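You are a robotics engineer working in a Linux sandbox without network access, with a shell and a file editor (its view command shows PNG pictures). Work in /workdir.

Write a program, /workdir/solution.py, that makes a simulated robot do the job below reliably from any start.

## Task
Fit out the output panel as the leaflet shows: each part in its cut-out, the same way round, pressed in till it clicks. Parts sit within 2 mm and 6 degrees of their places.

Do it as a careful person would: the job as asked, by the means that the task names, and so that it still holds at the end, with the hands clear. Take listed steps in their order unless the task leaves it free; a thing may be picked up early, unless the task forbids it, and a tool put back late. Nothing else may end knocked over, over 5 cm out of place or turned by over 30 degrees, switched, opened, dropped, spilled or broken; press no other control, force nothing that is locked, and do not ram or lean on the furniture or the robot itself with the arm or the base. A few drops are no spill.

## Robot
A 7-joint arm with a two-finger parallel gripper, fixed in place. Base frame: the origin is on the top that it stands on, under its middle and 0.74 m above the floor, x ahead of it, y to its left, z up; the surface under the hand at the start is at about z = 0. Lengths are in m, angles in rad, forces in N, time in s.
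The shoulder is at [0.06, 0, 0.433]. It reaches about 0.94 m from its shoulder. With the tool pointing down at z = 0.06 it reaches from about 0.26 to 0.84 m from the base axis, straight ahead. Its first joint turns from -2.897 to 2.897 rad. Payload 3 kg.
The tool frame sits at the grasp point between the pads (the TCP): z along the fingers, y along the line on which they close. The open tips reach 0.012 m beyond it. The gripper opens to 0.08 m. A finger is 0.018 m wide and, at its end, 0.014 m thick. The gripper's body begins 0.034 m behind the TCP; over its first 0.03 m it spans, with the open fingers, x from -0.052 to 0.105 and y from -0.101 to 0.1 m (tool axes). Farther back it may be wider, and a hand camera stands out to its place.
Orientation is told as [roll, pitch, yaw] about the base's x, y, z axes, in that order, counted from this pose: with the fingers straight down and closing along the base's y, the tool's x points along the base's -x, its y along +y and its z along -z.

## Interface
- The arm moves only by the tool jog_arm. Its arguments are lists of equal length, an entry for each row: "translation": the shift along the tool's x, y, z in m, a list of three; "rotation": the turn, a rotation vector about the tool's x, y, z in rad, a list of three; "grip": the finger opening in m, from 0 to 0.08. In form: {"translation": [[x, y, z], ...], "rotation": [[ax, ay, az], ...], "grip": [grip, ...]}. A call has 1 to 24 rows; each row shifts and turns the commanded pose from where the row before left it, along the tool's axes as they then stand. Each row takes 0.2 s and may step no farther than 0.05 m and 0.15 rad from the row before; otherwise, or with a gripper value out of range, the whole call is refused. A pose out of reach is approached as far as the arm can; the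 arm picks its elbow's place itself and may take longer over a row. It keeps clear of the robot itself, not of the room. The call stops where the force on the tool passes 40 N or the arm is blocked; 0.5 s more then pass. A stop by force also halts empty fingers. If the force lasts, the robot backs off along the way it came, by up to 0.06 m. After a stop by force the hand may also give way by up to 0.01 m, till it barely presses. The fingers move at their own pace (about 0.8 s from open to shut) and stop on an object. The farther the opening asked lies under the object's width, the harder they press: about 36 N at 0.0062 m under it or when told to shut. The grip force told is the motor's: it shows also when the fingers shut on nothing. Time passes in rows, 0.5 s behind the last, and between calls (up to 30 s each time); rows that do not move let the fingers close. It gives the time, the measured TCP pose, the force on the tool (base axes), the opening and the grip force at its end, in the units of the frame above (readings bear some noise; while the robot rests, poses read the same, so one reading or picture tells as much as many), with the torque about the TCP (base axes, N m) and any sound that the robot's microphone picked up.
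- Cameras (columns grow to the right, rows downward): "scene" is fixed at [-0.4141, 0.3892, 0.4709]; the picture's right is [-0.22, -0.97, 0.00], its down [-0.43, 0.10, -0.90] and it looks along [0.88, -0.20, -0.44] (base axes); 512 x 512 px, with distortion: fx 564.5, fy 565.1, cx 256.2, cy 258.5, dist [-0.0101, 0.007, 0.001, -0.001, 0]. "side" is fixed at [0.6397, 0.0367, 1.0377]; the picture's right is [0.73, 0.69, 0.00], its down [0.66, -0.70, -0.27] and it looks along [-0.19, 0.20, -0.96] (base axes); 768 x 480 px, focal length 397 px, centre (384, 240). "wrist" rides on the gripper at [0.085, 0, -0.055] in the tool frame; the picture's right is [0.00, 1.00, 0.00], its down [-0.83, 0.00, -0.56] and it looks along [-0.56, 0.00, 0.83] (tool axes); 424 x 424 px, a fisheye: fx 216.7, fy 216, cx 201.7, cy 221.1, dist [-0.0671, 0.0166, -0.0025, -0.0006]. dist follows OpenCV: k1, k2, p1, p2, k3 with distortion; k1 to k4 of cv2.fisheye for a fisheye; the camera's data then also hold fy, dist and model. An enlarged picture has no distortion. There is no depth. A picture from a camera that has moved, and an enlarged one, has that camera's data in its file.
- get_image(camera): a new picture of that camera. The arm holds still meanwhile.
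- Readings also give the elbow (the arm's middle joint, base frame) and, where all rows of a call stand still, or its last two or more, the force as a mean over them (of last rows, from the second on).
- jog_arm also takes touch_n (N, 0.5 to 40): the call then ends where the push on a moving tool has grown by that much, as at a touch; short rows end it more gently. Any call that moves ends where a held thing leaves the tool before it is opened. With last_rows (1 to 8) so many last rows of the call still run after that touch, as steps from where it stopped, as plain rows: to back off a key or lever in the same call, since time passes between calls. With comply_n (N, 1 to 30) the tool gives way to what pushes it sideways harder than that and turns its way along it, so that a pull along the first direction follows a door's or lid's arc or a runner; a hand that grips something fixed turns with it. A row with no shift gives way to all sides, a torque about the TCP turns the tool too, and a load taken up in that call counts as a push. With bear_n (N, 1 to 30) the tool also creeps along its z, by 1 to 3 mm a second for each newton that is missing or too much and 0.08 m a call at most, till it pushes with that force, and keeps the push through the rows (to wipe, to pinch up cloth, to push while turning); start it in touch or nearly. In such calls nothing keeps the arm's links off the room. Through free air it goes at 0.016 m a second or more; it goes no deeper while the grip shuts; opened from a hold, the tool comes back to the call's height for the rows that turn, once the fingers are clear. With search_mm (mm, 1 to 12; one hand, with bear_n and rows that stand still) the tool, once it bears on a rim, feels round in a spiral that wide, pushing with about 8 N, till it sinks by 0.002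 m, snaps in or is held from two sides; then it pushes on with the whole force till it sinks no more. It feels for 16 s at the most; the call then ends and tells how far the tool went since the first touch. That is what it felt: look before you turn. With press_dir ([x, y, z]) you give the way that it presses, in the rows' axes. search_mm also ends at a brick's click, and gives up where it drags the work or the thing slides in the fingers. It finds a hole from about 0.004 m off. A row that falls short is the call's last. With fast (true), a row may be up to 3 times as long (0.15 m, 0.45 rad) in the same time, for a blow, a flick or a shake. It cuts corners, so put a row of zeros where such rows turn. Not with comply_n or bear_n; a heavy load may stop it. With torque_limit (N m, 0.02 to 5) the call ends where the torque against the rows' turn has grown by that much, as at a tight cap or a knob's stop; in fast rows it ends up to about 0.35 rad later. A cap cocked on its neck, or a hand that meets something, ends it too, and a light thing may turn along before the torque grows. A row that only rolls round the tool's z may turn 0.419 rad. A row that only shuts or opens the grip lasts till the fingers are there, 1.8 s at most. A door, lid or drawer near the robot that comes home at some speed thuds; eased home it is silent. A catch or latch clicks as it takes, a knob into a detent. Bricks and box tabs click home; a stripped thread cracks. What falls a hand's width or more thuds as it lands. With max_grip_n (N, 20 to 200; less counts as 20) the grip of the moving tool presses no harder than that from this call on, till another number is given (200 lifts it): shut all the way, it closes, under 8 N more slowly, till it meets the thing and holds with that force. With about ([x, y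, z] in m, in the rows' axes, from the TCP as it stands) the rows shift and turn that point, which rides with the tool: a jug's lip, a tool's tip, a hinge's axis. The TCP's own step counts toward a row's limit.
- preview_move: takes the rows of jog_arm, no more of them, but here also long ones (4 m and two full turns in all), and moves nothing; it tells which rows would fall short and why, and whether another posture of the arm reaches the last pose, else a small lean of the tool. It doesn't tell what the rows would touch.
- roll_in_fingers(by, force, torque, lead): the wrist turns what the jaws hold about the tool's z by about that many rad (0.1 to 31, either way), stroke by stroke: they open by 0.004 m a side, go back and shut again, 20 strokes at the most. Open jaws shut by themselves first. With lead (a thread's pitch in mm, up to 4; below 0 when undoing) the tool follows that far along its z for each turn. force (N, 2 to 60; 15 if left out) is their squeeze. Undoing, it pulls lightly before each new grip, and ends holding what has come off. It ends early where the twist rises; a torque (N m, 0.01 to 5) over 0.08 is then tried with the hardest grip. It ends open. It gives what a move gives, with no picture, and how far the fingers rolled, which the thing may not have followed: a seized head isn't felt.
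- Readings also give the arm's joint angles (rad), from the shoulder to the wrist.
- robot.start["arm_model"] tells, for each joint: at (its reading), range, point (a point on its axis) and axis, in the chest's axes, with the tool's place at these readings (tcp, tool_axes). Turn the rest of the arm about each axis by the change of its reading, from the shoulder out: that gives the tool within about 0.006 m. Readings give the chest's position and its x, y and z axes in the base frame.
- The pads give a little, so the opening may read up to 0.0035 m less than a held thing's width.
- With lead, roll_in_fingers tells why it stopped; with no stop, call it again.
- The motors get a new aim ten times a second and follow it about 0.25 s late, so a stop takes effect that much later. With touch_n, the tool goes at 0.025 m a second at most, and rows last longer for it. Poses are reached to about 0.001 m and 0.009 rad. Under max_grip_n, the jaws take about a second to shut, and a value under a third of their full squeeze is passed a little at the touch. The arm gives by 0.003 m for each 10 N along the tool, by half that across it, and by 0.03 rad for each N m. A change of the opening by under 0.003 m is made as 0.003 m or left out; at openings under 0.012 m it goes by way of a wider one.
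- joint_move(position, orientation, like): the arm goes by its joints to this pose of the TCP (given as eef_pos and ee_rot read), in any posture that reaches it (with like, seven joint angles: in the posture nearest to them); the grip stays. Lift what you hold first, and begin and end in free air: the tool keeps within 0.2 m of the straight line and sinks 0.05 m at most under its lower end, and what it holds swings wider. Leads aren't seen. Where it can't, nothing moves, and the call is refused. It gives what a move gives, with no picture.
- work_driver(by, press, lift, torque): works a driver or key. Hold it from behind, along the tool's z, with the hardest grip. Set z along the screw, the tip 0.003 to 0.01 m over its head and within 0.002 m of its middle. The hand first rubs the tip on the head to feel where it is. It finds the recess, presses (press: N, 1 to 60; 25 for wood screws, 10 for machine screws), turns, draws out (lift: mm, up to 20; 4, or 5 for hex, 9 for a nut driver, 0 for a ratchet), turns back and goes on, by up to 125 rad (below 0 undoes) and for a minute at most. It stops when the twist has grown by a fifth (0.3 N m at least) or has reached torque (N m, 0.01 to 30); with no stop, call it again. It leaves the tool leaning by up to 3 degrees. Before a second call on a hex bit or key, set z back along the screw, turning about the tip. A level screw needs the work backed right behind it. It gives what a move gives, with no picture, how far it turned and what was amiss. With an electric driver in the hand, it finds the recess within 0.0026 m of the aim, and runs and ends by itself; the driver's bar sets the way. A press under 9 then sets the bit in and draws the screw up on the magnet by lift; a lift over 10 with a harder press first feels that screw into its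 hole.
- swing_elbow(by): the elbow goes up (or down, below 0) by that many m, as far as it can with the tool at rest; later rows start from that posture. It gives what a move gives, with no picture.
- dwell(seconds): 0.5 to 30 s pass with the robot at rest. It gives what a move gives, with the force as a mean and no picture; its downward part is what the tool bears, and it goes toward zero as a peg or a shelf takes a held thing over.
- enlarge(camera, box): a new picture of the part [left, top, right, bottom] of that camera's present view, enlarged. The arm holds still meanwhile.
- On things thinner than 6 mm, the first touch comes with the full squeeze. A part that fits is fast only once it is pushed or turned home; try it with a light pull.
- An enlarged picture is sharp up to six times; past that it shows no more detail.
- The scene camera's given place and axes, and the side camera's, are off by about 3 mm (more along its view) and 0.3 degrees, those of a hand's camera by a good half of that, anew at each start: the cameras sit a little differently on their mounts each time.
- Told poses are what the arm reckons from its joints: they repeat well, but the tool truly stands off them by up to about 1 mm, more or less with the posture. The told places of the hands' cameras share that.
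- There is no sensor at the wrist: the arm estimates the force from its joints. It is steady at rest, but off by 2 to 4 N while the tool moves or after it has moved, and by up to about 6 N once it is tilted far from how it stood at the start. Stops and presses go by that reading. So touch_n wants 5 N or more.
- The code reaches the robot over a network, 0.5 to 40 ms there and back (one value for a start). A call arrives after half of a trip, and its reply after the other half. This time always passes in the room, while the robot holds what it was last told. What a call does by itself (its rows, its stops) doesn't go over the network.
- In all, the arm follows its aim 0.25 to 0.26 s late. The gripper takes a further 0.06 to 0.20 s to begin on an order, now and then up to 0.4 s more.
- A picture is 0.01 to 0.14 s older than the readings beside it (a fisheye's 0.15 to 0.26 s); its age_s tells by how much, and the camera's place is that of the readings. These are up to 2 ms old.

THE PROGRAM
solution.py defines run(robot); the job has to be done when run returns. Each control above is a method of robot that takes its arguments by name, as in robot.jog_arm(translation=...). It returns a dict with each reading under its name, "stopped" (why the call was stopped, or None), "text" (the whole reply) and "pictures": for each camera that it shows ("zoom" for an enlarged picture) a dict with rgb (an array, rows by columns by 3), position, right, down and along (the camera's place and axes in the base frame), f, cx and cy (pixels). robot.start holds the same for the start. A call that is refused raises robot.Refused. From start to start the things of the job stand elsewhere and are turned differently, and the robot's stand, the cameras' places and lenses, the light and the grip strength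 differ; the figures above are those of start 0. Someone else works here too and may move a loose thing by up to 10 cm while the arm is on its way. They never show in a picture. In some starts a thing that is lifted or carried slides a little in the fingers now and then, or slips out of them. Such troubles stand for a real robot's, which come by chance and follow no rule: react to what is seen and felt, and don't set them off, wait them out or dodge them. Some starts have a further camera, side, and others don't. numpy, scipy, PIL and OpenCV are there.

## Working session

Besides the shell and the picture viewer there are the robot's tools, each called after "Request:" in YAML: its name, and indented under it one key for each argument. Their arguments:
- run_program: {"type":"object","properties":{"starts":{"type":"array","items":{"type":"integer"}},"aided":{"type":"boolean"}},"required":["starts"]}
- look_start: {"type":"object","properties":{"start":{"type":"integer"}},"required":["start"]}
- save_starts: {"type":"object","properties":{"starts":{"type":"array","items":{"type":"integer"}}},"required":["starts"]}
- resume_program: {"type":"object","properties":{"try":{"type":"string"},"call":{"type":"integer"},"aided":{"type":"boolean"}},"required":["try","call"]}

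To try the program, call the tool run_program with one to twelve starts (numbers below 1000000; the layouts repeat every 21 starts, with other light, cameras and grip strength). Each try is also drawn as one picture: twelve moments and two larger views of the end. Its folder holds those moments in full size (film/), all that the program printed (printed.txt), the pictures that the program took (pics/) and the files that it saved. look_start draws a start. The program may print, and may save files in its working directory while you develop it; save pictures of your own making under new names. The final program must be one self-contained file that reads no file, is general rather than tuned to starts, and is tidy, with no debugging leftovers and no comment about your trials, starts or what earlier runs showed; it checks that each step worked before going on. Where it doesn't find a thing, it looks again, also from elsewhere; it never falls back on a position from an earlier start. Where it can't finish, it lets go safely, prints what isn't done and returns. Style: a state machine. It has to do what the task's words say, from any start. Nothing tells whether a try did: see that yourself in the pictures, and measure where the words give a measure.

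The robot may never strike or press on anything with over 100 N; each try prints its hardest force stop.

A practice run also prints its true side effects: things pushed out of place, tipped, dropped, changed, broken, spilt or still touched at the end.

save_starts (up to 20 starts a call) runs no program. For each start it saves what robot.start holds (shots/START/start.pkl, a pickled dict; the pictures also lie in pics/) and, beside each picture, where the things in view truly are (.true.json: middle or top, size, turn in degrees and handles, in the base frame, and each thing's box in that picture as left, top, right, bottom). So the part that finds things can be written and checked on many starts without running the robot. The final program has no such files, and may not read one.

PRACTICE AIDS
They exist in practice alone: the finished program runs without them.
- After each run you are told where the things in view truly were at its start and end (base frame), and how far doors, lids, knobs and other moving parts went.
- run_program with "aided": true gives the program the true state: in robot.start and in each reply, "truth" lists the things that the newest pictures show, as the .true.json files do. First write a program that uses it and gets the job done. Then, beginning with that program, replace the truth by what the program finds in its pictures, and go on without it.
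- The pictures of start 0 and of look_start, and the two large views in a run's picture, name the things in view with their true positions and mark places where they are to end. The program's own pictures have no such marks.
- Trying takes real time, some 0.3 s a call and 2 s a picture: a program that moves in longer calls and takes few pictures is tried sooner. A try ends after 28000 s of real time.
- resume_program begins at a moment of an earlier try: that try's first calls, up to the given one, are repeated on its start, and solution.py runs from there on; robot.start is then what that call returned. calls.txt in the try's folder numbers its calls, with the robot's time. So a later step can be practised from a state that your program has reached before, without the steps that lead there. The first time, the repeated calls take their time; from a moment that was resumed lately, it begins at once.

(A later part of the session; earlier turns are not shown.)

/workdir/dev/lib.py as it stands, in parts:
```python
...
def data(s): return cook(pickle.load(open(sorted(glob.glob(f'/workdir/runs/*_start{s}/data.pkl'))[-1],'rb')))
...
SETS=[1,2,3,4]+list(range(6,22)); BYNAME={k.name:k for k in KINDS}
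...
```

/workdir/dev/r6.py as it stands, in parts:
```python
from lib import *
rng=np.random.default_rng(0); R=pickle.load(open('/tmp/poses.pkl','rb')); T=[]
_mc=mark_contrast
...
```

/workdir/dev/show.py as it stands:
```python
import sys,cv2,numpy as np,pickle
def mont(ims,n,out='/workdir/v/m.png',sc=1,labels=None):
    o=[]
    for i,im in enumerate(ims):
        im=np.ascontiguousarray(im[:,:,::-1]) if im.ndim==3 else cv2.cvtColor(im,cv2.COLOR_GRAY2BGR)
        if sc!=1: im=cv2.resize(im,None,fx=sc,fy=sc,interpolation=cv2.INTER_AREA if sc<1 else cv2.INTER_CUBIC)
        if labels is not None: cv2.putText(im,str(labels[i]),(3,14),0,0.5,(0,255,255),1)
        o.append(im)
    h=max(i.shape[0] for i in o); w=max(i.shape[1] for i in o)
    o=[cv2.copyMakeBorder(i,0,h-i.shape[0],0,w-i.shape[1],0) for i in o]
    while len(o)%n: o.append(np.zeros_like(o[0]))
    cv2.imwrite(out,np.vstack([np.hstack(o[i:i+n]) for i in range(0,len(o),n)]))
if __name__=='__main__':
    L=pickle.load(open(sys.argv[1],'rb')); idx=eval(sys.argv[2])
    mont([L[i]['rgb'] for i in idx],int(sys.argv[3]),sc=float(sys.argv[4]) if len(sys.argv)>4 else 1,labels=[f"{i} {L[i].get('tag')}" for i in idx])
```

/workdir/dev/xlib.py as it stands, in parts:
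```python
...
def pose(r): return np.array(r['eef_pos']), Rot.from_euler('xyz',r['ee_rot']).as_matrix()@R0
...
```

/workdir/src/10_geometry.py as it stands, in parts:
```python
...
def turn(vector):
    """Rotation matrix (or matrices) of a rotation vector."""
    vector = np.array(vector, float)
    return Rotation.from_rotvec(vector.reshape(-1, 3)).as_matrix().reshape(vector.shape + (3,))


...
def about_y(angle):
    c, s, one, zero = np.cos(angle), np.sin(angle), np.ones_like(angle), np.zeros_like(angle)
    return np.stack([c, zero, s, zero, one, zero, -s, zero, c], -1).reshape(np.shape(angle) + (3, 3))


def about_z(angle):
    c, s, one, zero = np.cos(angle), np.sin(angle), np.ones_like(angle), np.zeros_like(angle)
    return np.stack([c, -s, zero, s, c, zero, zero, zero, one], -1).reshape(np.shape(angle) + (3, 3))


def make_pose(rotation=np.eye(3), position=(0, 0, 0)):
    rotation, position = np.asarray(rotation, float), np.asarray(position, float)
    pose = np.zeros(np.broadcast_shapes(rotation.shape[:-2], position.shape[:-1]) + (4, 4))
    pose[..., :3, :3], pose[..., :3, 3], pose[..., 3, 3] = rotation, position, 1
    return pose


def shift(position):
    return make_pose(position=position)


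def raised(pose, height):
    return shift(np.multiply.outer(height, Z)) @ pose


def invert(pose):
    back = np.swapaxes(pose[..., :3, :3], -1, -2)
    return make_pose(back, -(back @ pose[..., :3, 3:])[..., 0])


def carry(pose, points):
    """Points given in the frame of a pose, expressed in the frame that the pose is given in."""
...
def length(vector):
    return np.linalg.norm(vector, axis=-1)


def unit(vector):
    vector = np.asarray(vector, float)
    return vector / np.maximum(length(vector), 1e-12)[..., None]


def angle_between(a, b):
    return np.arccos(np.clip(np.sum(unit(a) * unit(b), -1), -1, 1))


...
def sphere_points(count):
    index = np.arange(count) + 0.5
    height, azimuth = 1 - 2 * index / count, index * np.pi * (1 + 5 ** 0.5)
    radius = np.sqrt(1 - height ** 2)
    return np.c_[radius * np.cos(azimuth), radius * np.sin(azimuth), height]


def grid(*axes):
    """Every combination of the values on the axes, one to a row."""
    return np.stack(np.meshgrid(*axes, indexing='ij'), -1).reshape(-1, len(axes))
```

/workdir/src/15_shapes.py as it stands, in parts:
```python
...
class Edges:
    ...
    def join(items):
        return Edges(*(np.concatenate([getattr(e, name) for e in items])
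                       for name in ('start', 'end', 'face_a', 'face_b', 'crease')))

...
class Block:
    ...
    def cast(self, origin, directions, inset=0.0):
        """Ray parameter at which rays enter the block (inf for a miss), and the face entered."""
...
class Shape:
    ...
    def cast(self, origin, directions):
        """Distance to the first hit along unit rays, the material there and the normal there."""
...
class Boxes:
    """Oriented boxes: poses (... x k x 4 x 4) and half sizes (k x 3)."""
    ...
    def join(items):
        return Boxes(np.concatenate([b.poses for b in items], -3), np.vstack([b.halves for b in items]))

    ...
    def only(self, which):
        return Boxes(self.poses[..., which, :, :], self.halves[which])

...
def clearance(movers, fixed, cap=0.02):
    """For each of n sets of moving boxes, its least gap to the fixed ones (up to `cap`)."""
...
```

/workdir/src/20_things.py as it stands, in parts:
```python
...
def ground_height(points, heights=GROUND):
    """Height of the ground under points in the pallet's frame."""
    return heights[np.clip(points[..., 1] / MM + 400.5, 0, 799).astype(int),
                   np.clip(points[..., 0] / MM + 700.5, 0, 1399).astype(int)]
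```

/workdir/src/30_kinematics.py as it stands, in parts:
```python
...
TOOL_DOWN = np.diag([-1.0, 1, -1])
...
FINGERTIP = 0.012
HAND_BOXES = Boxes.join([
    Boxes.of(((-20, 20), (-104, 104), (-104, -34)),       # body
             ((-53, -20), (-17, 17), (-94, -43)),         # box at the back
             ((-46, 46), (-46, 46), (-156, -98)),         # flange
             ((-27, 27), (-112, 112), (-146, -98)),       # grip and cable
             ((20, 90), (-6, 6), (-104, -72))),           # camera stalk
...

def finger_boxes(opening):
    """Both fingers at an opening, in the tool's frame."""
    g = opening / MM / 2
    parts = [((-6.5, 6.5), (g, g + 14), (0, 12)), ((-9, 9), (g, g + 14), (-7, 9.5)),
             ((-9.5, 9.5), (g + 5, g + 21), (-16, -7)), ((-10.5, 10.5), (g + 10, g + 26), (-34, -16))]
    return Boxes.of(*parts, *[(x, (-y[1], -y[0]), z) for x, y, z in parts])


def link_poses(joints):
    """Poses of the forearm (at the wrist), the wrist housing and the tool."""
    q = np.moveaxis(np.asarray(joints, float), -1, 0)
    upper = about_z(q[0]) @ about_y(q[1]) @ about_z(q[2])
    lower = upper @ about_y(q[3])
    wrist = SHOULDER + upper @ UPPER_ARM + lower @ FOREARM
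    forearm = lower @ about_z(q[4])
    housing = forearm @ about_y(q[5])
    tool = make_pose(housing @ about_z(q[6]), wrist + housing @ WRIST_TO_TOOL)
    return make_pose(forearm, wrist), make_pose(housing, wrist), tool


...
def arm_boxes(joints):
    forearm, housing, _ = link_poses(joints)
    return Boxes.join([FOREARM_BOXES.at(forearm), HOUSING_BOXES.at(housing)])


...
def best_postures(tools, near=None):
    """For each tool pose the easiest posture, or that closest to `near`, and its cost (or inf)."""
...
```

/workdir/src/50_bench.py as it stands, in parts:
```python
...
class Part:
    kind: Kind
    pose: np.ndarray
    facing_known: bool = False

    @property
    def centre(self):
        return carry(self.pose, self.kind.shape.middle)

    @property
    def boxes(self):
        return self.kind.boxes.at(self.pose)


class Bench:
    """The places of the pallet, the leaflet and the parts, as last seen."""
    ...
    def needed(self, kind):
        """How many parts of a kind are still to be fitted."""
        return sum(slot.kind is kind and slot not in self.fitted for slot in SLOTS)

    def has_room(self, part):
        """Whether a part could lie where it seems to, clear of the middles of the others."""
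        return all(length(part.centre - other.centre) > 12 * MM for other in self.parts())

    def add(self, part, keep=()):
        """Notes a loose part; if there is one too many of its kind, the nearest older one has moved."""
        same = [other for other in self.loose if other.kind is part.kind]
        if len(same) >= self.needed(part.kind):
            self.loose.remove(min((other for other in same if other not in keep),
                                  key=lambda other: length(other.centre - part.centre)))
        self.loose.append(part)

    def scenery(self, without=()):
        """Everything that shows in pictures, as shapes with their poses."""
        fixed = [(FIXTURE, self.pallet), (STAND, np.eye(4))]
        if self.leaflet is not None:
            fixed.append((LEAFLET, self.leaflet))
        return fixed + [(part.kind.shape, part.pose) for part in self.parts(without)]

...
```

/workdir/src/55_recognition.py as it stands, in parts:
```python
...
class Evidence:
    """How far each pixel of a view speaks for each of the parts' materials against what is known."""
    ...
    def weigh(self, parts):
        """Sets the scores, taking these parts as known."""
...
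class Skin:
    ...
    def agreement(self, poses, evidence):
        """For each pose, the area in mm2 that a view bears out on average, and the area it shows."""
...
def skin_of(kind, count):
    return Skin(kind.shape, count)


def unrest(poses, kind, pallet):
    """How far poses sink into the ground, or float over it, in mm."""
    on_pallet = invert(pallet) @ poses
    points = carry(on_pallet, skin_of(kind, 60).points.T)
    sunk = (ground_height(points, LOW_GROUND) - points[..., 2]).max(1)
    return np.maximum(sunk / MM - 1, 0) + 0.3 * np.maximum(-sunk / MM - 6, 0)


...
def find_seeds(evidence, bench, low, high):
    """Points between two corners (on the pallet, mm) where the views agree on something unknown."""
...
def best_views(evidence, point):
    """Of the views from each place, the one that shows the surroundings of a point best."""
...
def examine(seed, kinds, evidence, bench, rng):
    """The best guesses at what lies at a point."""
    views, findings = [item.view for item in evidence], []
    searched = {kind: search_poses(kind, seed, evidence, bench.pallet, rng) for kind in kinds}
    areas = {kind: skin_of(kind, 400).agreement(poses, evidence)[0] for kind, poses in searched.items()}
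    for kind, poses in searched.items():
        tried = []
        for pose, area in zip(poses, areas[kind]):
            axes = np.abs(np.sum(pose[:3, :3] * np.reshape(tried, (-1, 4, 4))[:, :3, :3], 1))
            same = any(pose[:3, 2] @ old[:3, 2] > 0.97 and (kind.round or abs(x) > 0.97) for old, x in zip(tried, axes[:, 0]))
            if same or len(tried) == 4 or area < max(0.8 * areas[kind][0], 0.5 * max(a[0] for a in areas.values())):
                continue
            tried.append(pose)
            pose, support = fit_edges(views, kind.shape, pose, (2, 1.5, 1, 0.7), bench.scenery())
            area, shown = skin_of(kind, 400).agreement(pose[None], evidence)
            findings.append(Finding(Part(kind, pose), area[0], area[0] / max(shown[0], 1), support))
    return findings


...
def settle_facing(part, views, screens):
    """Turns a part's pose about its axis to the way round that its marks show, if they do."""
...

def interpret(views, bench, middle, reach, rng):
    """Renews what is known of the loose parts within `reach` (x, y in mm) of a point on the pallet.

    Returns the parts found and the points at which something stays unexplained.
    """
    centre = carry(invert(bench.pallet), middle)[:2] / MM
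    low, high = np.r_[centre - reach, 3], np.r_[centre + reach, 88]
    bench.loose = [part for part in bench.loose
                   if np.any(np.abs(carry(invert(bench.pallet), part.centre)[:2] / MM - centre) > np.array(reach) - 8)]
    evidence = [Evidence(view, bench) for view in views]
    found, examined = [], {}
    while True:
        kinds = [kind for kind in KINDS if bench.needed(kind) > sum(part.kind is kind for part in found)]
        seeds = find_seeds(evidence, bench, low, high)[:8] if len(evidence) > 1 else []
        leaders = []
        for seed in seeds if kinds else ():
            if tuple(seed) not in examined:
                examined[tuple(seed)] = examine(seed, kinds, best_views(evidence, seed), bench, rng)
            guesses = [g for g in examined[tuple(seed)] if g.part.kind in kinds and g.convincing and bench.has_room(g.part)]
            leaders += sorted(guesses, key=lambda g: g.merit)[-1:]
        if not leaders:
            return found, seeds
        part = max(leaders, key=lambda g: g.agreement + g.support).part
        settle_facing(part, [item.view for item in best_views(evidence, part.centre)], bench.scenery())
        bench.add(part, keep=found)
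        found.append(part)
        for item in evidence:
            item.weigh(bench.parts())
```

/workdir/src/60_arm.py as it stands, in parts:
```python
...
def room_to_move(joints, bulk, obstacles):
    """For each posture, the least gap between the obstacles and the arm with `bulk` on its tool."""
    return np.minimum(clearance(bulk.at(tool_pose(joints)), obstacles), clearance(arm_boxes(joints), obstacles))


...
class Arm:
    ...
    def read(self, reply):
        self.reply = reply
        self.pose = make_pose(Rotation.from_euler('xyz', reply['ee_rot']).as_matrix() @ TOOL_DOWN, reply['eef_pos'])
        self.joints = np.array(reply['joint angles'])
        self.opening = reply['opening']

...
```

```bash
cd /workdir; export OMP_NUM_THREADS=1 OPENBLAS_NUM_THREADS=1; python3 - <<'E'
p='/workdir/src/55_recognition.py'; s=open(p).read()
a=s.index('def interpret(')
s=s[:a]+'''def interpret(views, bench, middle, reach, rng):
    """Renews what is known of the loose parts within `reach` (x, y in mm) of a point on the pallet.

    Returns the parts found and the points at which something stays unexplained.
    """
    def on_pallet(point):
        return carry(invert(bench.pallet), point)[:2] / MM

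    def inside(part, border):
        return np.all(np.abs(on_pallet(part.centre) - on_pallet(middle)) < np.array(reach) - border)

    def plausible(guess):
        part = guess.part
        return (guess.convincing and part.kind in kinds and inside(part, 2) and bench.has_room(part)
                and unrest(part.pose[None], part.kind, bench.pallet)[0] < 3)

    doubted = [part for part in bench.loose if inside(part, 10)]
    bench.loose = [part for part in bench.loose if part not in doubted]
    evidence = [Evidence(view, bench) for view in views]
    found, examined = [], {}
    while True:
        kinds = [kind for kind in KINDS if bench.needed(kind) > sum(part.kind is kind for part in found)]
        seeds = find_seeds(evidence, bench, np.r_[on_pallet(middle) - reach, 3], np.r_[on_pallet(middle) + reach, 88])
        leaders = []
        for seed in seeds[:8] if kinds else ():
            if tuple(seed) not in examined:
                examined[tuple(seed)] = examine(seed, kinds, best_views(evidence, seed), bench, rng)
            leaders += sorted(filter(plausible, examined[tuple(seed)]), key=lambda guess: guess.merit)[-1:]
        if not leaders:
            break
        part = max(leaders, key=lambda guess: guess.agreement + guess.support).part
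        settle_facing(part, [item.view for item in best_views(evidence, part.centre)], bench.scenery())
        bench.add(part, keep=found)
        found.append(part)
        for item in evidence:
            item.weigh(bench.parts())
    for part in doubted:
        area, shown = skin_of(part.kind, 400).agreement(part.pose[None], evidence)
        if bench.missing(part.kind) and bench.has_room(part) and area[0] >= 0.35 * shown[0]:
            bench.add(part)
    return found, seeds
'''
s=s.replace("""            axes = np.abs(np.sum(pose[:3, :3] * np.reshape(tried, (-1, 4, 4))[:, :3, :3], 1))
            same = any(pose[:3, 2] @ old[:3, 2] > 0.97 and (kind.round or abs(x) > 0.97) for old, x in zip(tried, axes[:, 0]))
""","""            same = any(pose[:3, 2] @ old[:3, 2] > 0.97 and (kind.round or abs(pose[:3, 0] @ old[:3, 0]) > 0.97)
                       for old in tried)
""")
open(p,'w').write(s)
p='/workdir/src/50_bench.py'; s=open(p).read()
s=s.replace('''    def has_room(''','''    def missing(self, kind):
        """How many of those have not been found."""
        return self.needed(kind) - sum(part.kind is kind for part in self.loose)

    def has_room(''')
s=s.replace('''        same = [other for other in self.loose if other.kind is part.kind]
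        if len(same) >= self.needed(part.kind):
            self.loose.remove(min((other for other in same if other not in keep),
''','''        if not self.missing(part.kind):
            self.loose.remove(min((other for other in self.loose if other.kind is part.kind and other not in keep),
''')
s=s.replace('''    @property
    def boxes(self):''','''    @property
    def tilt(self):
        return angle_between(self.pose[:3, 2], Z)

    @property
    def boxes(self):''')
open(p,'w').write(s)
p='/workdir/src/30_kinematics.py'; s=open(p).read()
a=s.index('def finger_boxes'); b=s.index('def link_poses')
s=s[:a]+'''def finger_boxes(opening, travel=0.0):
    """Both fingers in the tool's frame, with the room they sweep as each opens by `travel` more."""
    t = travel / MM
    parts = [((-6.5, 6.5), (0, t + 14), (0, 12)), ((-9, 9), (0, t + 14), (-7, 9.5)),
             ((-9.5, 9.5), (5, t + 21), (-16, -7)), ((-10.5, 10.5), (10, t + 26), (-34, -16))]
    finger = Boxes.of(*parts).at(shift(np.multiply.outer(opening, Y / 2)))
    return Boxes.join([finger, finger.at(make_pose(about_z(np.pi)))])


'''+s[b:]
open(p,'w').write(s)
E
cat > src/70_planning.py <<'E'
# ---------------------------------------------------------------------------------------------
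# Planning how to take a part and where to put it
# ---------------------------------------------------------------------------------------------

FINGER_ROOM, HAND_ROOM, ARM_ROOM = 1.5 * MM, 4 * MM, 8 * MM
LANE = 60 * MM
STEP_COST = 10.0        # what one more pick counts for, against the comfort of a grasp


@dataclass
class Grasps:
    """Tool poses in a part's frame; the pads meet `widths` and must open past `spans`."""
    poses: np.ndarray
    widths: np.ndarray
    spans: np.ndarray
    costs: np.ndarray

    def __getitem__(self, which):
        return Grasps(self.poses[which], self.widths[which], self.spans[which], self.costs[which])


def collect_grasps(kind, spots, angles, depths):
    """Grasps round spots given as (frame with y across the jaws, width, span, cost, highest pad corner)."""
    angle, depth = grid(angles, depths).T
    around = make_pose(about_y(angle) @ TOOL_DOWN) @ shift(np.outer(depth - FINGERTIP, Z))
    pad = np.array([[x, 0, z] for x in (-9, 9) for z in (-7, 12)]) * MM
    found = []
    for frame, width, span, cost, ceiling in spots:
        poses = frame @ around
        keep = ((carry(poses, pad)[..., 2].max(1) < ceiling)
                & (carry(invert(poses), kind.shape.corners)[..., 2].min(1) > -30 * MM))
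        same = np.ones(keep.sum())
        found.append((poses[keep], width * same, span * same, cost + np.maximum(7 - depth[keep] / MM, 0) ** 2 / 12))
    return Grasps(*(np.concatenate(column) for column in zip(*found)))


def sides(kind):
    """For each way across a part: the turn about its axis, the body's and the flange's measures."""
    for degrees in range(0, 360, 15 if kind.round else 90):
        order = -1 if degrees % 180 else 1
        yield make_pose(about_z(degrees * DEG)), *(np.resize(size, 2)[::order] * MM for size in (kind.body, kind.flange))


@cache
def any_grasps(kind):
    """Grasps across the flange, across the body and, where the face is plain, from face to foot."""
    band, spots = (kind.neck + kind.face) / 2 * MM, []
    for spin, body, flange in sides(kind):
        for along in [0] if kind.round else np.linspace(-1, 1, 5) * (flange[0] / 2 - 5 * MM):
            spots.append((spin @ shift([along, 0, band]), flange[1], flange[1], 0.6 * kind.round + 25 * abs(along), np.inf))
        for along in [0] if kind.round else np.linspace(-1, 1, 3) * (body[0] / 2 - 6 * MM):
            for height, cost in ((7, 0.3), (11, 0.0), (15, 0.0)):
                spots.append((spin @ shift([along, 0, height * MM]), body[1], flange[1], cost + 25 * abs(along),
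                              (kind.neck - 1.5) * MM))
    if kind.height == kind.face:
        for flip, x, y in product((1, -1), *(np.linspace(-1, 1, 3) * (side / 2 - 6) * MM for side in kind.body)):
            spots.append((make_pose(turn(flip * np.pi / 2 * X), [x, y, kind.face / 2 * MM]),
                          kind.face * MM, kind.face * MM, 25 * np.hypot(x, y), np.inf))
    return collect_grasps(kind, spots, np.arange(0, 360, 7.5) * DEG, np.array([3, 5, 8, 11]) * MM)


@cache
def top_grasps(kind):
    """Grasps across the middle of the flange from above, for fitting."""
    band = (kind.neck + kind.face) / 2 * MM
    spots = [(spin @ shift(band * Z), flange[1], flange[1], 0.0, np.inf) for spin, _, flange in sides(kind)]
    return collect_grasps(kind, spots, np.array([0, -8, 8, -16, 16]) * DEG, np.array([6]) * MM)


def hand_room(tools, spans, gap, obstacles):
    """By how much the opening fingers and the hand keep more than their least room from obstacles."""
    room = clearance(finger_boxes(spans, gap).at(tools), obstacles, 8 * MM) - FINGER_ROOM
    rest = room > 0
    room[rest] = np.minimum(room[rest], (clearance(HAND_BOXES.at(tools[rest]), obstacles) - HAND_ROOM) / 2)
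    return room


@dataclass
class Station:
    """A tool pose at the work, the straight lane to it, and the posture at the lane's mouth."""
    tool: np.ndarray
    mouth: np.ndarray
    joints: np.ndarray
    opening: float
    cost: float


def stations(tools, spans, obstacles, gaps, lanes=3, limit=400, costs=0.0):
    """Where the hand has room and the arm reaches: the index of each such tool pose and its station."""
    spans, costs = np.broadcast_to(spans, len(tools)), costs + np.zeros(len(tools))
    best, openings, mouths = np.full(len(tools), np.inf), spans.copy(), tools.copy()
    across, ahead = tools[:, :3, 1], tools[:, :3, 2]
    rising = unit(Z - across * across[:, 2:])
    level = np.cross(across, rising)
    ways = [rising, -ahead, unit(0.15 * rising - level * np.sign(np.sum(level * ahead, 1))[:, None])]
    index = np.arange(len(tools))
    for gap in sorted(gaps):
        room = hand_room(tools[index], spans[index], gap, obstacles)
        index, room = index[room > 0], room[room > 0]
        cost = 1.5 * np.maximum(1 - room / (3 * MM), 0) + max(6 - gap / MM, 0) ** 2 / 10
        better = cost <= best[index]
        best[index[better]], openings[index[better]] = cost[better], spans[index[better]] + 2 * gap
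    index = np.flatnonzero(np.isfinite(best))
    joints, effort = best_postures(tools[index])
    best[index] += costs[index] + 0.5 * effort
    keep = np.isfinite(effort) & (clearance(arm_boxes(joints), obstacles) > ARM_ROOM)
    order = np.argsort(best[index[keep]])[:limit]
    index, joints = index[keep][order], joints[keep][order]
    found = []
    for number, way in enumerate(ways[:lanes]):
        clear = np.ones(len(index), bool)
        for distance in (8 * MM, 20 * MM, 38 * MM, LANE):
            mouths[index] = shift(distance * way[index]) @ tools[index]
            clear &= hand_room(mouths[index], openings[index], 0, obstacles) > 0
        entry = best_postures(mouths[index], joints)[0]
        clear &= (length(entry - joints) < 0.9) & (room_to_move(entry, HAND_BOXES, obstacles) > ARM_ROOM)
        found += [(i, Station(tools[i], mouths[i].copy(), q, openings[i], best[i] + 0.3 * number))
                  for i, q in zip(index[clear], entry[clear])]
        index, joints = index[~clear], joints[~clear]
    return sorted(found, key=lambda item: item[1].cost)


@dataclass
class Move:
    """A part's way from where it lies to a slot or, if there is none, to a better place."""
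    part: Part
    width: float
    pick: Station
    place: Station
    goal: np.ndarray
    slot: Slot = None

    @property
    def cost(self):
        return self.pick.cost + self.place.cost


def plan_fitting(part, slot, bench):
    """The best way to take an upright part from above and set it into its cut-out, or None."""
    kind, grasps, obstacles = part.kind, top_grasps(part.kind), bench.obstacles(without=[part])
    tools = part.pose @ grasps.poses
    yaws = np.arange(24) * 15 * DEG if kind.round else np.arange(kind.turns if kind.cue is None else 1) * np.pi
    seats = bench.pallet @ slot.seat @ make_pose(about_z(yaws))
    short_of_seat = np.array([7, 9, 11, 13]) * MM
    goals = raised(seats[:, None], short_of_seat).reshape(-1, 4, 4)
    moves = []
    for i, pick in stations(tools, grasps.spans, obstacles, (6 * MM, 3.5 * MM, 2 * MM), lanes=1,
                            costs=6 * angle_between(tools[:, :3, 2], -Z))[:8]:
        costs = np.tile(150 * short_of_seat, len(seats)) + 0.2 * angle_between(goals[:, :3, 0], part.pose[:3, 0])
        for j, place in stations(goals @ grasps.poses[i], grasps.spans[i], obstacles, [3.5 * MM], lanes=1, costs=costs)[:1]:
            moves.append(Move(part, grasps.widths[i], pick, place, goals[j], slot))
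    return min(moves, key=lambda move: move.cost, default=None)


def resting_spots(part, bench):
    """Level places with room around them where a part can be put down, and the cost of each."""
    points = np.c_[grid(np.arange(-240, 341, 20), [-230, -195, -165, -102, -75, -20, 25, 75, 100]) * MM]
    around = sphere_points(120)[:, :2] * (np.hypot(*np.resize(part.kind.body, 2)) / (2.8 if part.kind.round else 2) + 5) * MM
    heights = ground_height(points[:, None] + around)
    level = (np.ptp(heights, axis=1) == 0) & (heights[:, 0] < 30 * MM)
    spots = carry(bench.pallet, np.c_[points, heights[:, 0]][level])
    room = clearance(Boxes.of(((-1, 1), (-1, 1), (23, 60))).at(shift(spots)), bench.obstacles(without=[part]).only(slice(3, None)), 0.1)
    return spots, room


def plan_transfer(part, bench):
    """The best way to stand a part up or, failing that, to get it nearer to that; or None."""
    kind, grasps, obstacles = part.kind, any_grasps(part.kind), bench.obstacles(without=[part])
    tools = part.pose @ grasps.poses
    keep = (tools[:, 2, 2] < -0.3) & (np.abs(tools[:, 2, 1]) < 0.8)
    grasps, tools = grasps[keep], tools[keep]
    return tools
E
cat > dev/p1.py <<'E'
from lib import *
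R=pickle.load(open('/tmp/poses.pkl','rb'))
for k in KINDS: print(k.name,len(any_grasps(k).poses))
for s in SETS:
    D=data(s); b=Bench(D['pallet']); b.leaflet=D['leaflet']; b.loose=[Part(BYNAME[t['name']],p,True) for (t,V),p in zip(D['parts'],R[s])]
    b.loose.sort(key=lambda p:KINDS.index(p.kind)); out=[]
    for part,slot in zip(list(b.loose),SLOTS):
        t0=time.time(); g=any_grasps(part.kind); T=part.pose@g.poses; keep=(T[:,2,2]<-0.3)&(np.abs(T[:,2,1])<0.8); g=g[keep]; T=T[keep]
        st=stations(T,g.spans,b.obstacles([part]),(6*MM,3.5*MM,2*MM),limit=4000,costs=g.costs); t1=time.time()
        f=plan_fitting(part,slot,b) if part.tilt<5*DEG else None
        ang=[angle_between(g.poses[i,:3,2],-Z)/DEG for i,x in st]
        out.append(f'{part.kind.name.split()[-1][:4]} t{part.tilt/DEG:.0f} n{len(st)}'+(f' a{min(ang):.0f} c{st[0][1].cost:.1f}' if st else ' NONE')+(f' F{f.cost:.1f}' if f else ''))
        b.loose.remove(part); b.fitted[slot]=Part(slot.kind,b.pallet@slot.seat)
    print(s,' | '.join(out),round(t1-t0,1))
E
cd dev; time python3 p1.py
```

```text
mains outlet 8300
volt meter 8416
charging module 11468
rocker switch 7034
pilot lamp 11112
reset breaker 15216
1 outl t31 n291 a0 c0.0 | outl t0 n426 a0 c0.0 F4.6 | mete t1 n880 a0 c0.0 F2.3 | modu t83 n348 a30 c0.1 | swit t0 n142 a0 c0.0 F2.8 | lamp t86 n0 NONE | brea t55 n61 a15 c1.0 0.1
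2 outl t0 n523 a0 c0.0 F3.1 | outl t0 n317 a0 c0.0 F2.5 | mete t1 n691 a0 c0.0 F2.1 | modu t180 n432 a128 c0.0 | swit t170 n149 a142 c0.1 | lamp t85 n3 a98 c3.7 | brea t84 n16 a75 c2.3 0.1
3 outl t25 n692 a0 c0.0 | outl t0 n272 a0 c0.0 F4.3 | mete t34 n572 a0 c0.0 | modu t180 n239 a142 c0.0 | swit t85 n475 a22 c0.1 | lamp t48 n2 a52 c3.1 | brea t83 n97 a38 c0.9 0.1
4 outl t0 n474 a0 c0.1 F2.5 | outl t0 n456 a0 c0.0 F2.4 | mete t82 n52 a90 c0.1 | modu t83 n109 a45 c0.7 | swit t0 n711 a0 c0.0 F2.0 | lamp t86 n0 NONE | brea t83 n40 a75 c1.7 0.1
6 outl t0 n380 a0 c0.0 F2.3 | outl t0 n123 a0 c0.0 F4.3 | mete t1 n785 a0 c0.0 F2.5 | modu t83 n156 a90 c0.2 | swit t84 n0 NONE | lamp t85 n2 a90 c3.3 | brea t85 n0 NONE 0.1
7 outl t26 n428 a0 c0.0 | outl t0 n286 a0 c0.0 F2.9 | mete t1 n924 a0 c0.0 F2.6 | modu t47 n102 a15 c0.2 | swit t84 n0 NONE | lamp t85 n2 a82 c3.8 | brea t85 n0 NONE 0.1
8 outl t0 n274 a0 c0.0 F2.6 | outl t82 n652 a15 c0.1 | mete t27 n0 NONE | modu t84 n169 a45 c0.4 | swit t133 n55 a150 c0.5 | lamp t85 n8 a82 c3.0 | brea t83 n45 a52 c2.1 0.1
9 outl t0 n231 a0 c0.0 F2.1 | outl t0 n603 a0 c0.0 F2.5 | mete t1 n349 a0 c0.0 F2.3 | modu t83 n429 a60 c0.4 | swit t85 n0 NONE | lamp t85 n0 NONE | brea t82 n0 NONE 0.1
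10 outl t0 n652 a0 c0.0 F2.5 | outl t0 n199 a8 c0.0 | mete t31 n190 a30 c0.0 | modu t83 n435 a45 c0.4 | swit t84 n0 NONE | lamp t85 n0 NONE | brea t84 n0 NONE 0.1
11 outl t3 n229 a0 c0.0 F2.7 | outl t1 n130 a0 c0.1 | mete t1 n454 a0 c0.0 F2.2 | modu t83 n2 a90 c3.4 | swit t85 n143 a45 c0.3 | lamp t80 n61 a60 c1.1 | brea t85 n0 NONE 0.1
12 outl t1 n352 a0 c0.0 F2.1 | outl t24 n0 NONE | mete t1 n589 a0 c0.0 F2.4 | modu t94 n122 a90 c1.0 | swit t170 n451 a120 c0.1 | lamp t51 n6 a45 c3.1 | brea t85 n0 NONE 0.1
13 outl t0 n673 a0 c0.0 F3.5 | outl t0 n231 a0 c0.0 | mete t1 n853 a0 c0.0 F2.1 | modu t48 n139 a8 c0.2 | swit t72 n0 NONE | lamp t52 n48 a22 c2.2 | brea t84 n99 a60 c0.9 0.1
14 outl t82 n243 a90 c0.4 | outl t0 n776 a0 c0.0 F3.7 | mete t1 n587 a0 c0.0 F2.1 | modu t89 n462 a30 c0.4 | swit t0 n99 a0 c0.1 F4.4 | lamp t85 n0 NONE | brea t84 n50 a30 c1.0 0.1
15 outl t0 n577 a0 c0.0 F2.0 | outl t82 n361 a52 c0.0 | mete t0 n712 a0 c0.0 F2.0 | modu t180 n235 a142 c0.7 | swit t85 n135 a52 c0.5 | lamp t86 n18 a75 c2.5 | brea t85 n0 NONE 0.1
16 outl t0 n852 a0 c0.0 F2.4 | outl t0 n60 a0 c0.4 F4.4 | mete t1 n741 a0 c0.0 F2.1 | modu t180 n745 a128 c0.0 | swit t0 n553 a0 c0.0 F2.1 | lamp t86 n11 a67 c2.7 | brea t85 n0 NONE 0.1
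17 outl t0 n513 a0 c0.0 F2.1 | outl t0 n491 a0 c0.0 F3.2 | mete t83 n373 a60 c0.3 | modu t180 n437 a142 c0.0 | swit t39 n536 a0 c0.0 | lamp t87 n14 a67 c4.0 | brea t129 n114 a75 c0.8 0.2
18 outl t0 n240 a0 c0.0 F3.4 | outl t0 n91 a8 c0.0 | mete t38 n120 a45 c0.0 | modu t180 n3 a158 c1.9 | swit t0 n572 a0 c0.0 F2.0 | lamp t86 n0 NONE | brea t85 n0 NONE 0.1
19 outl t0 n198 a0 c0.1 F4.0 | outl t0 n63 a15 c0.0 | mete t82 n261 a75 c0.0 | modu t81 n546 a38 c0.2 | swit t1 n214 a8 c0.0 F3.5 | lamp t85 n0 NONE | brea t85 n0 NONE 0.1
20 outl t0 n910 a0 c0.0 F2.4 | outl t0 n103 a0 c0.0 | mete t1 n500 a0 c0.0 F2.2 | modu t81 n197 a38 c0.2 | swit t85 n349 a38 c0.0 | lamp t86 n5 a75 c3.2 | brea t54 n31 a15 c2.0 0.1
21 outl t39 n237 a0 c0.0 | outl t82 n445 a15 c0.1 | mete t83 n390 a67 c0.0 | modu t89 n414 a30 c0.1 | swit t0 n654 a0 c0.0 F2.0 | lamp t85 n0 NONE | brea t54 n52 a15 c0.9 0.1
real	0m17.613s
user	0m16.670s
sys	0m0.804s
```

```bash
cd /workdir/dev; cat > p2.py <<'E'
from lib import *
R=pickle.load(open('/tmp/poses.pkl','rb'))
for s,name in ((4,'pilot lamp'),(9,'rocker switch'),(11,'reset breaker')):
    D=data(s); b=Bench(D['pallet']); b.leaflet=D['leaflet']; b.loose=[Part(BYNAME[t['name']],p,True) for (t,V),p in zip(D['parts'],R[s])]
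    part=[p for p in b.loose if p.kind.name==name][0]; ob=b.obstacles([part])
    g=any_grasps(part.kind); T=part.pose@g.poses; keep=(T[:,2,2]<-0.3)&(np.abs(T[:,2,1])<0.8); g=g[keep]; T=T[keep]
    f=clearance(finger_boxes(g.spans,2*MM).at(T),ob); h=clearance(HAND_BOXES.at(T),ob); q,e=best_postures(T); a=clearance(arm_boxes(q),ob)
    print(s,name,carry(invert(b.pallet),part.centre),length(part.centre[:2]-SHOULDER[:2]),len(T),(f>1.5*MM).sum(),(h>4*MM).sum(),np.isfinite(e).sum(),((f>1.5*MM)&(h>4*MM)).sum(),((f>1.5*MM)&(h>4*MM)&np.isfinite(e)).sum(),f.max())
    i=np.flatnonzero((f>1.5*MM)&(h>4*MM)&np.isfinite(e))[:3]
    if len(i): print(a[i],q[i],best_postures(raised(T[i],LANE),q[i]))
E
python3 p2.py
```

```text
4 pilot lamp [ 0.265 -0.134  0.007] 0.6387446425788796 2714 0 291 1957 0 0 -0.004991361649883629
9 rocker switch [ 0.103 -0.085  0.026] 0.5584241086610268 1348 0 542 1036 0 0 -0.011422601478130762
11 reset breaker [ 0.156 -0.011  0.024] 0.5730601234476824 3358 0 229 3306 0 0 -0.006597409875341861
```

```bash
cd /workdir/dev; cat >> p2.py <<'E'
    j=np.argmin(T[:,2,2]); print(T[j],g.spans[j],[round(clearance(finger_boxes(g.spans[j:j+1],2*MM).at(T[j:j+1]),ob.only([i]))[0]*1e3,1) for i in range(len(ob.halves))]); break
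print(finger_boxes(g.spans[j:j+1],2*MM).poses[0,:,:3,3],finger_boxes(0.02).halves)
E
python3 p2.py
```

```text
4 pilot lamp [ 0.265 -0.134  0.007] 0.6387446425788796 2714 0 291 1957 0 0 -0.004991361649883629
[[-0.86   0.499 -0.105  0.593]
 [ 0.507  0.859 -0.072 -0.368]
 [ 0.054 -0.115 -0.992  0.017]
 [ 0.     0.     0.     1.   ]] 0.017 [np.float64(-12.4), np.float64(20.0), np.float64(5.7), np.float64(20.0), np.float64(20.0), np.float64(1.6), np.float64(20.0), np.float64(20.0), np.float64(20.0), np.float64(20.0), np.float64(20.0), np.float64(20.0), np.float64(20.0), np.float64(20.0), np.float64(20.0), np.float64(20.0), np.float64(20.0), np.float64(20.0), np.float64(20.0), np.float64(20.0), np.float64(20.0), np.float64(20.0), np.float64(20.0), np.float64(20.0), np.float64(20.0), np.float64(20.0), np.float64(20.0), np.float64(20.0), np.float64(20.0), np.float64(20.0), np.float64(20.0), np.float64(20.0)]
[[ 0.     0.017  0.006]
 [ 0.     0.017  0.001]
 [ 0.     0.022 -0.011]
 [ 0.     0.028 -0.025]
 [-0.    -0.017  0.006]
 [-0.    -0.017  0.001]
 [-0.    -0.022 -0.011]
 [-0.    -0.028 -0.025]] [[0.007 0.007 0.006]
 [0.009 0.007 0.008]
 [0.009 0.008 0.005]
 [0.011 0.008 0.009]
 [0.007 0.007 0.006]
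 [0.009 0.007 0.008]
 [0.009 0.008 0.005]
 [0.011 0.008 0.009]]
```

```bash
cd /workdir/dev; cp /tmp/poses.pkl poses.pkl; cat > p3.py <<'E'
from lib import *
R=pickle.load(open('/tmp/poses.pkl','rb')); ims=[]; L=[]
C=[(1,'lamp'),(4,'lamp'),(6,'switch'),(6,'breaker'),(7,'switch'),(7,'breaker'),(8,'meter'),(9,'switch'),(9,'lamp'),(9,'breaker'),(10,'switch'),(10,'lamp'),(10,'breaker'),(11,'breaker'),(12,'outlet'),(12,'breaker'),(13,'switch'),(14,'lamp'),(15,'breaker'),(16,'breaker'),(18,'lamp'),(18,'breaker'),(19,'lamp'),(19,'breaker'),(21,'lamp'),(2,'lamp'),(11,'module'),(18,'module')]
for s,n in C:
    D=data(s); b=Bench(D['pallet']); b.leaflet=D['leaflet']; b.loose=[Part(BYNAME[t['name']],p,True) for (t,V),p in zip(D['parts'],R[s])]
    part=max([p for p in b.loose if p.kind.name.endswith(n)],key=lambda p:p.tilt); c=carry(invert(b.pallet),part.centre)
    N=220; g=grid(np.arange(N),np.arange(N)); o=carry(b.pallet,np.c_[c[0]+(g[:,1]-N/2)*.6*MM,c[1]-(g[:,0]-N/2)*.6*MM,np.full(len(g),.12)]); d=np.tile(-Z,(len(o),1))
    dep=np.full(len(o),np.inf); mat=np.full(len(o),11); nz=np.ones(len(o))
    for sh,pose in b.scenery():
        bk=invert(pose); t,m,nn=sh.cast(carry(bk,o),d@bk[:3,:3].T); k=(t<dep)&(t>0); dep[k]=t[k]; mat[k]=m[k]; nz[k]=(nn@pose[2,:3])[k]
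    col=np.array([[70,70,70],[255,255,255],[255,0,0],[0,90,255],[0,255,0],[210,210,220],[150,60,60],[40,100,70],[120,130,160],[200,140,60],[220,220,220],[150,0,150]])
    im=(col[mat]*(.4+.6*nz[:,None])).reshape(N,N,3).clip(0,255).astype(np.uint8); r=unit(carry(invert(b.pallet),SHOULDER)[:2]-c[:2])*[1,-1]
    cv2.arrowedLine(im,tuple((N/2+70*r).astype(int).tolist()),tuple((N/2+100*r).astype(int).tolist()),(255,255,0),2)
    ims.append(im); L.append(f'{s} {n[:4]} r{length(part.centre[:2]-SHOULDER[:2]):.3f} t{part.tilt/DEG:.0f}')
mont(ims,7,labels=L)
E
python3 p3.py
```

```text
(no output)
```

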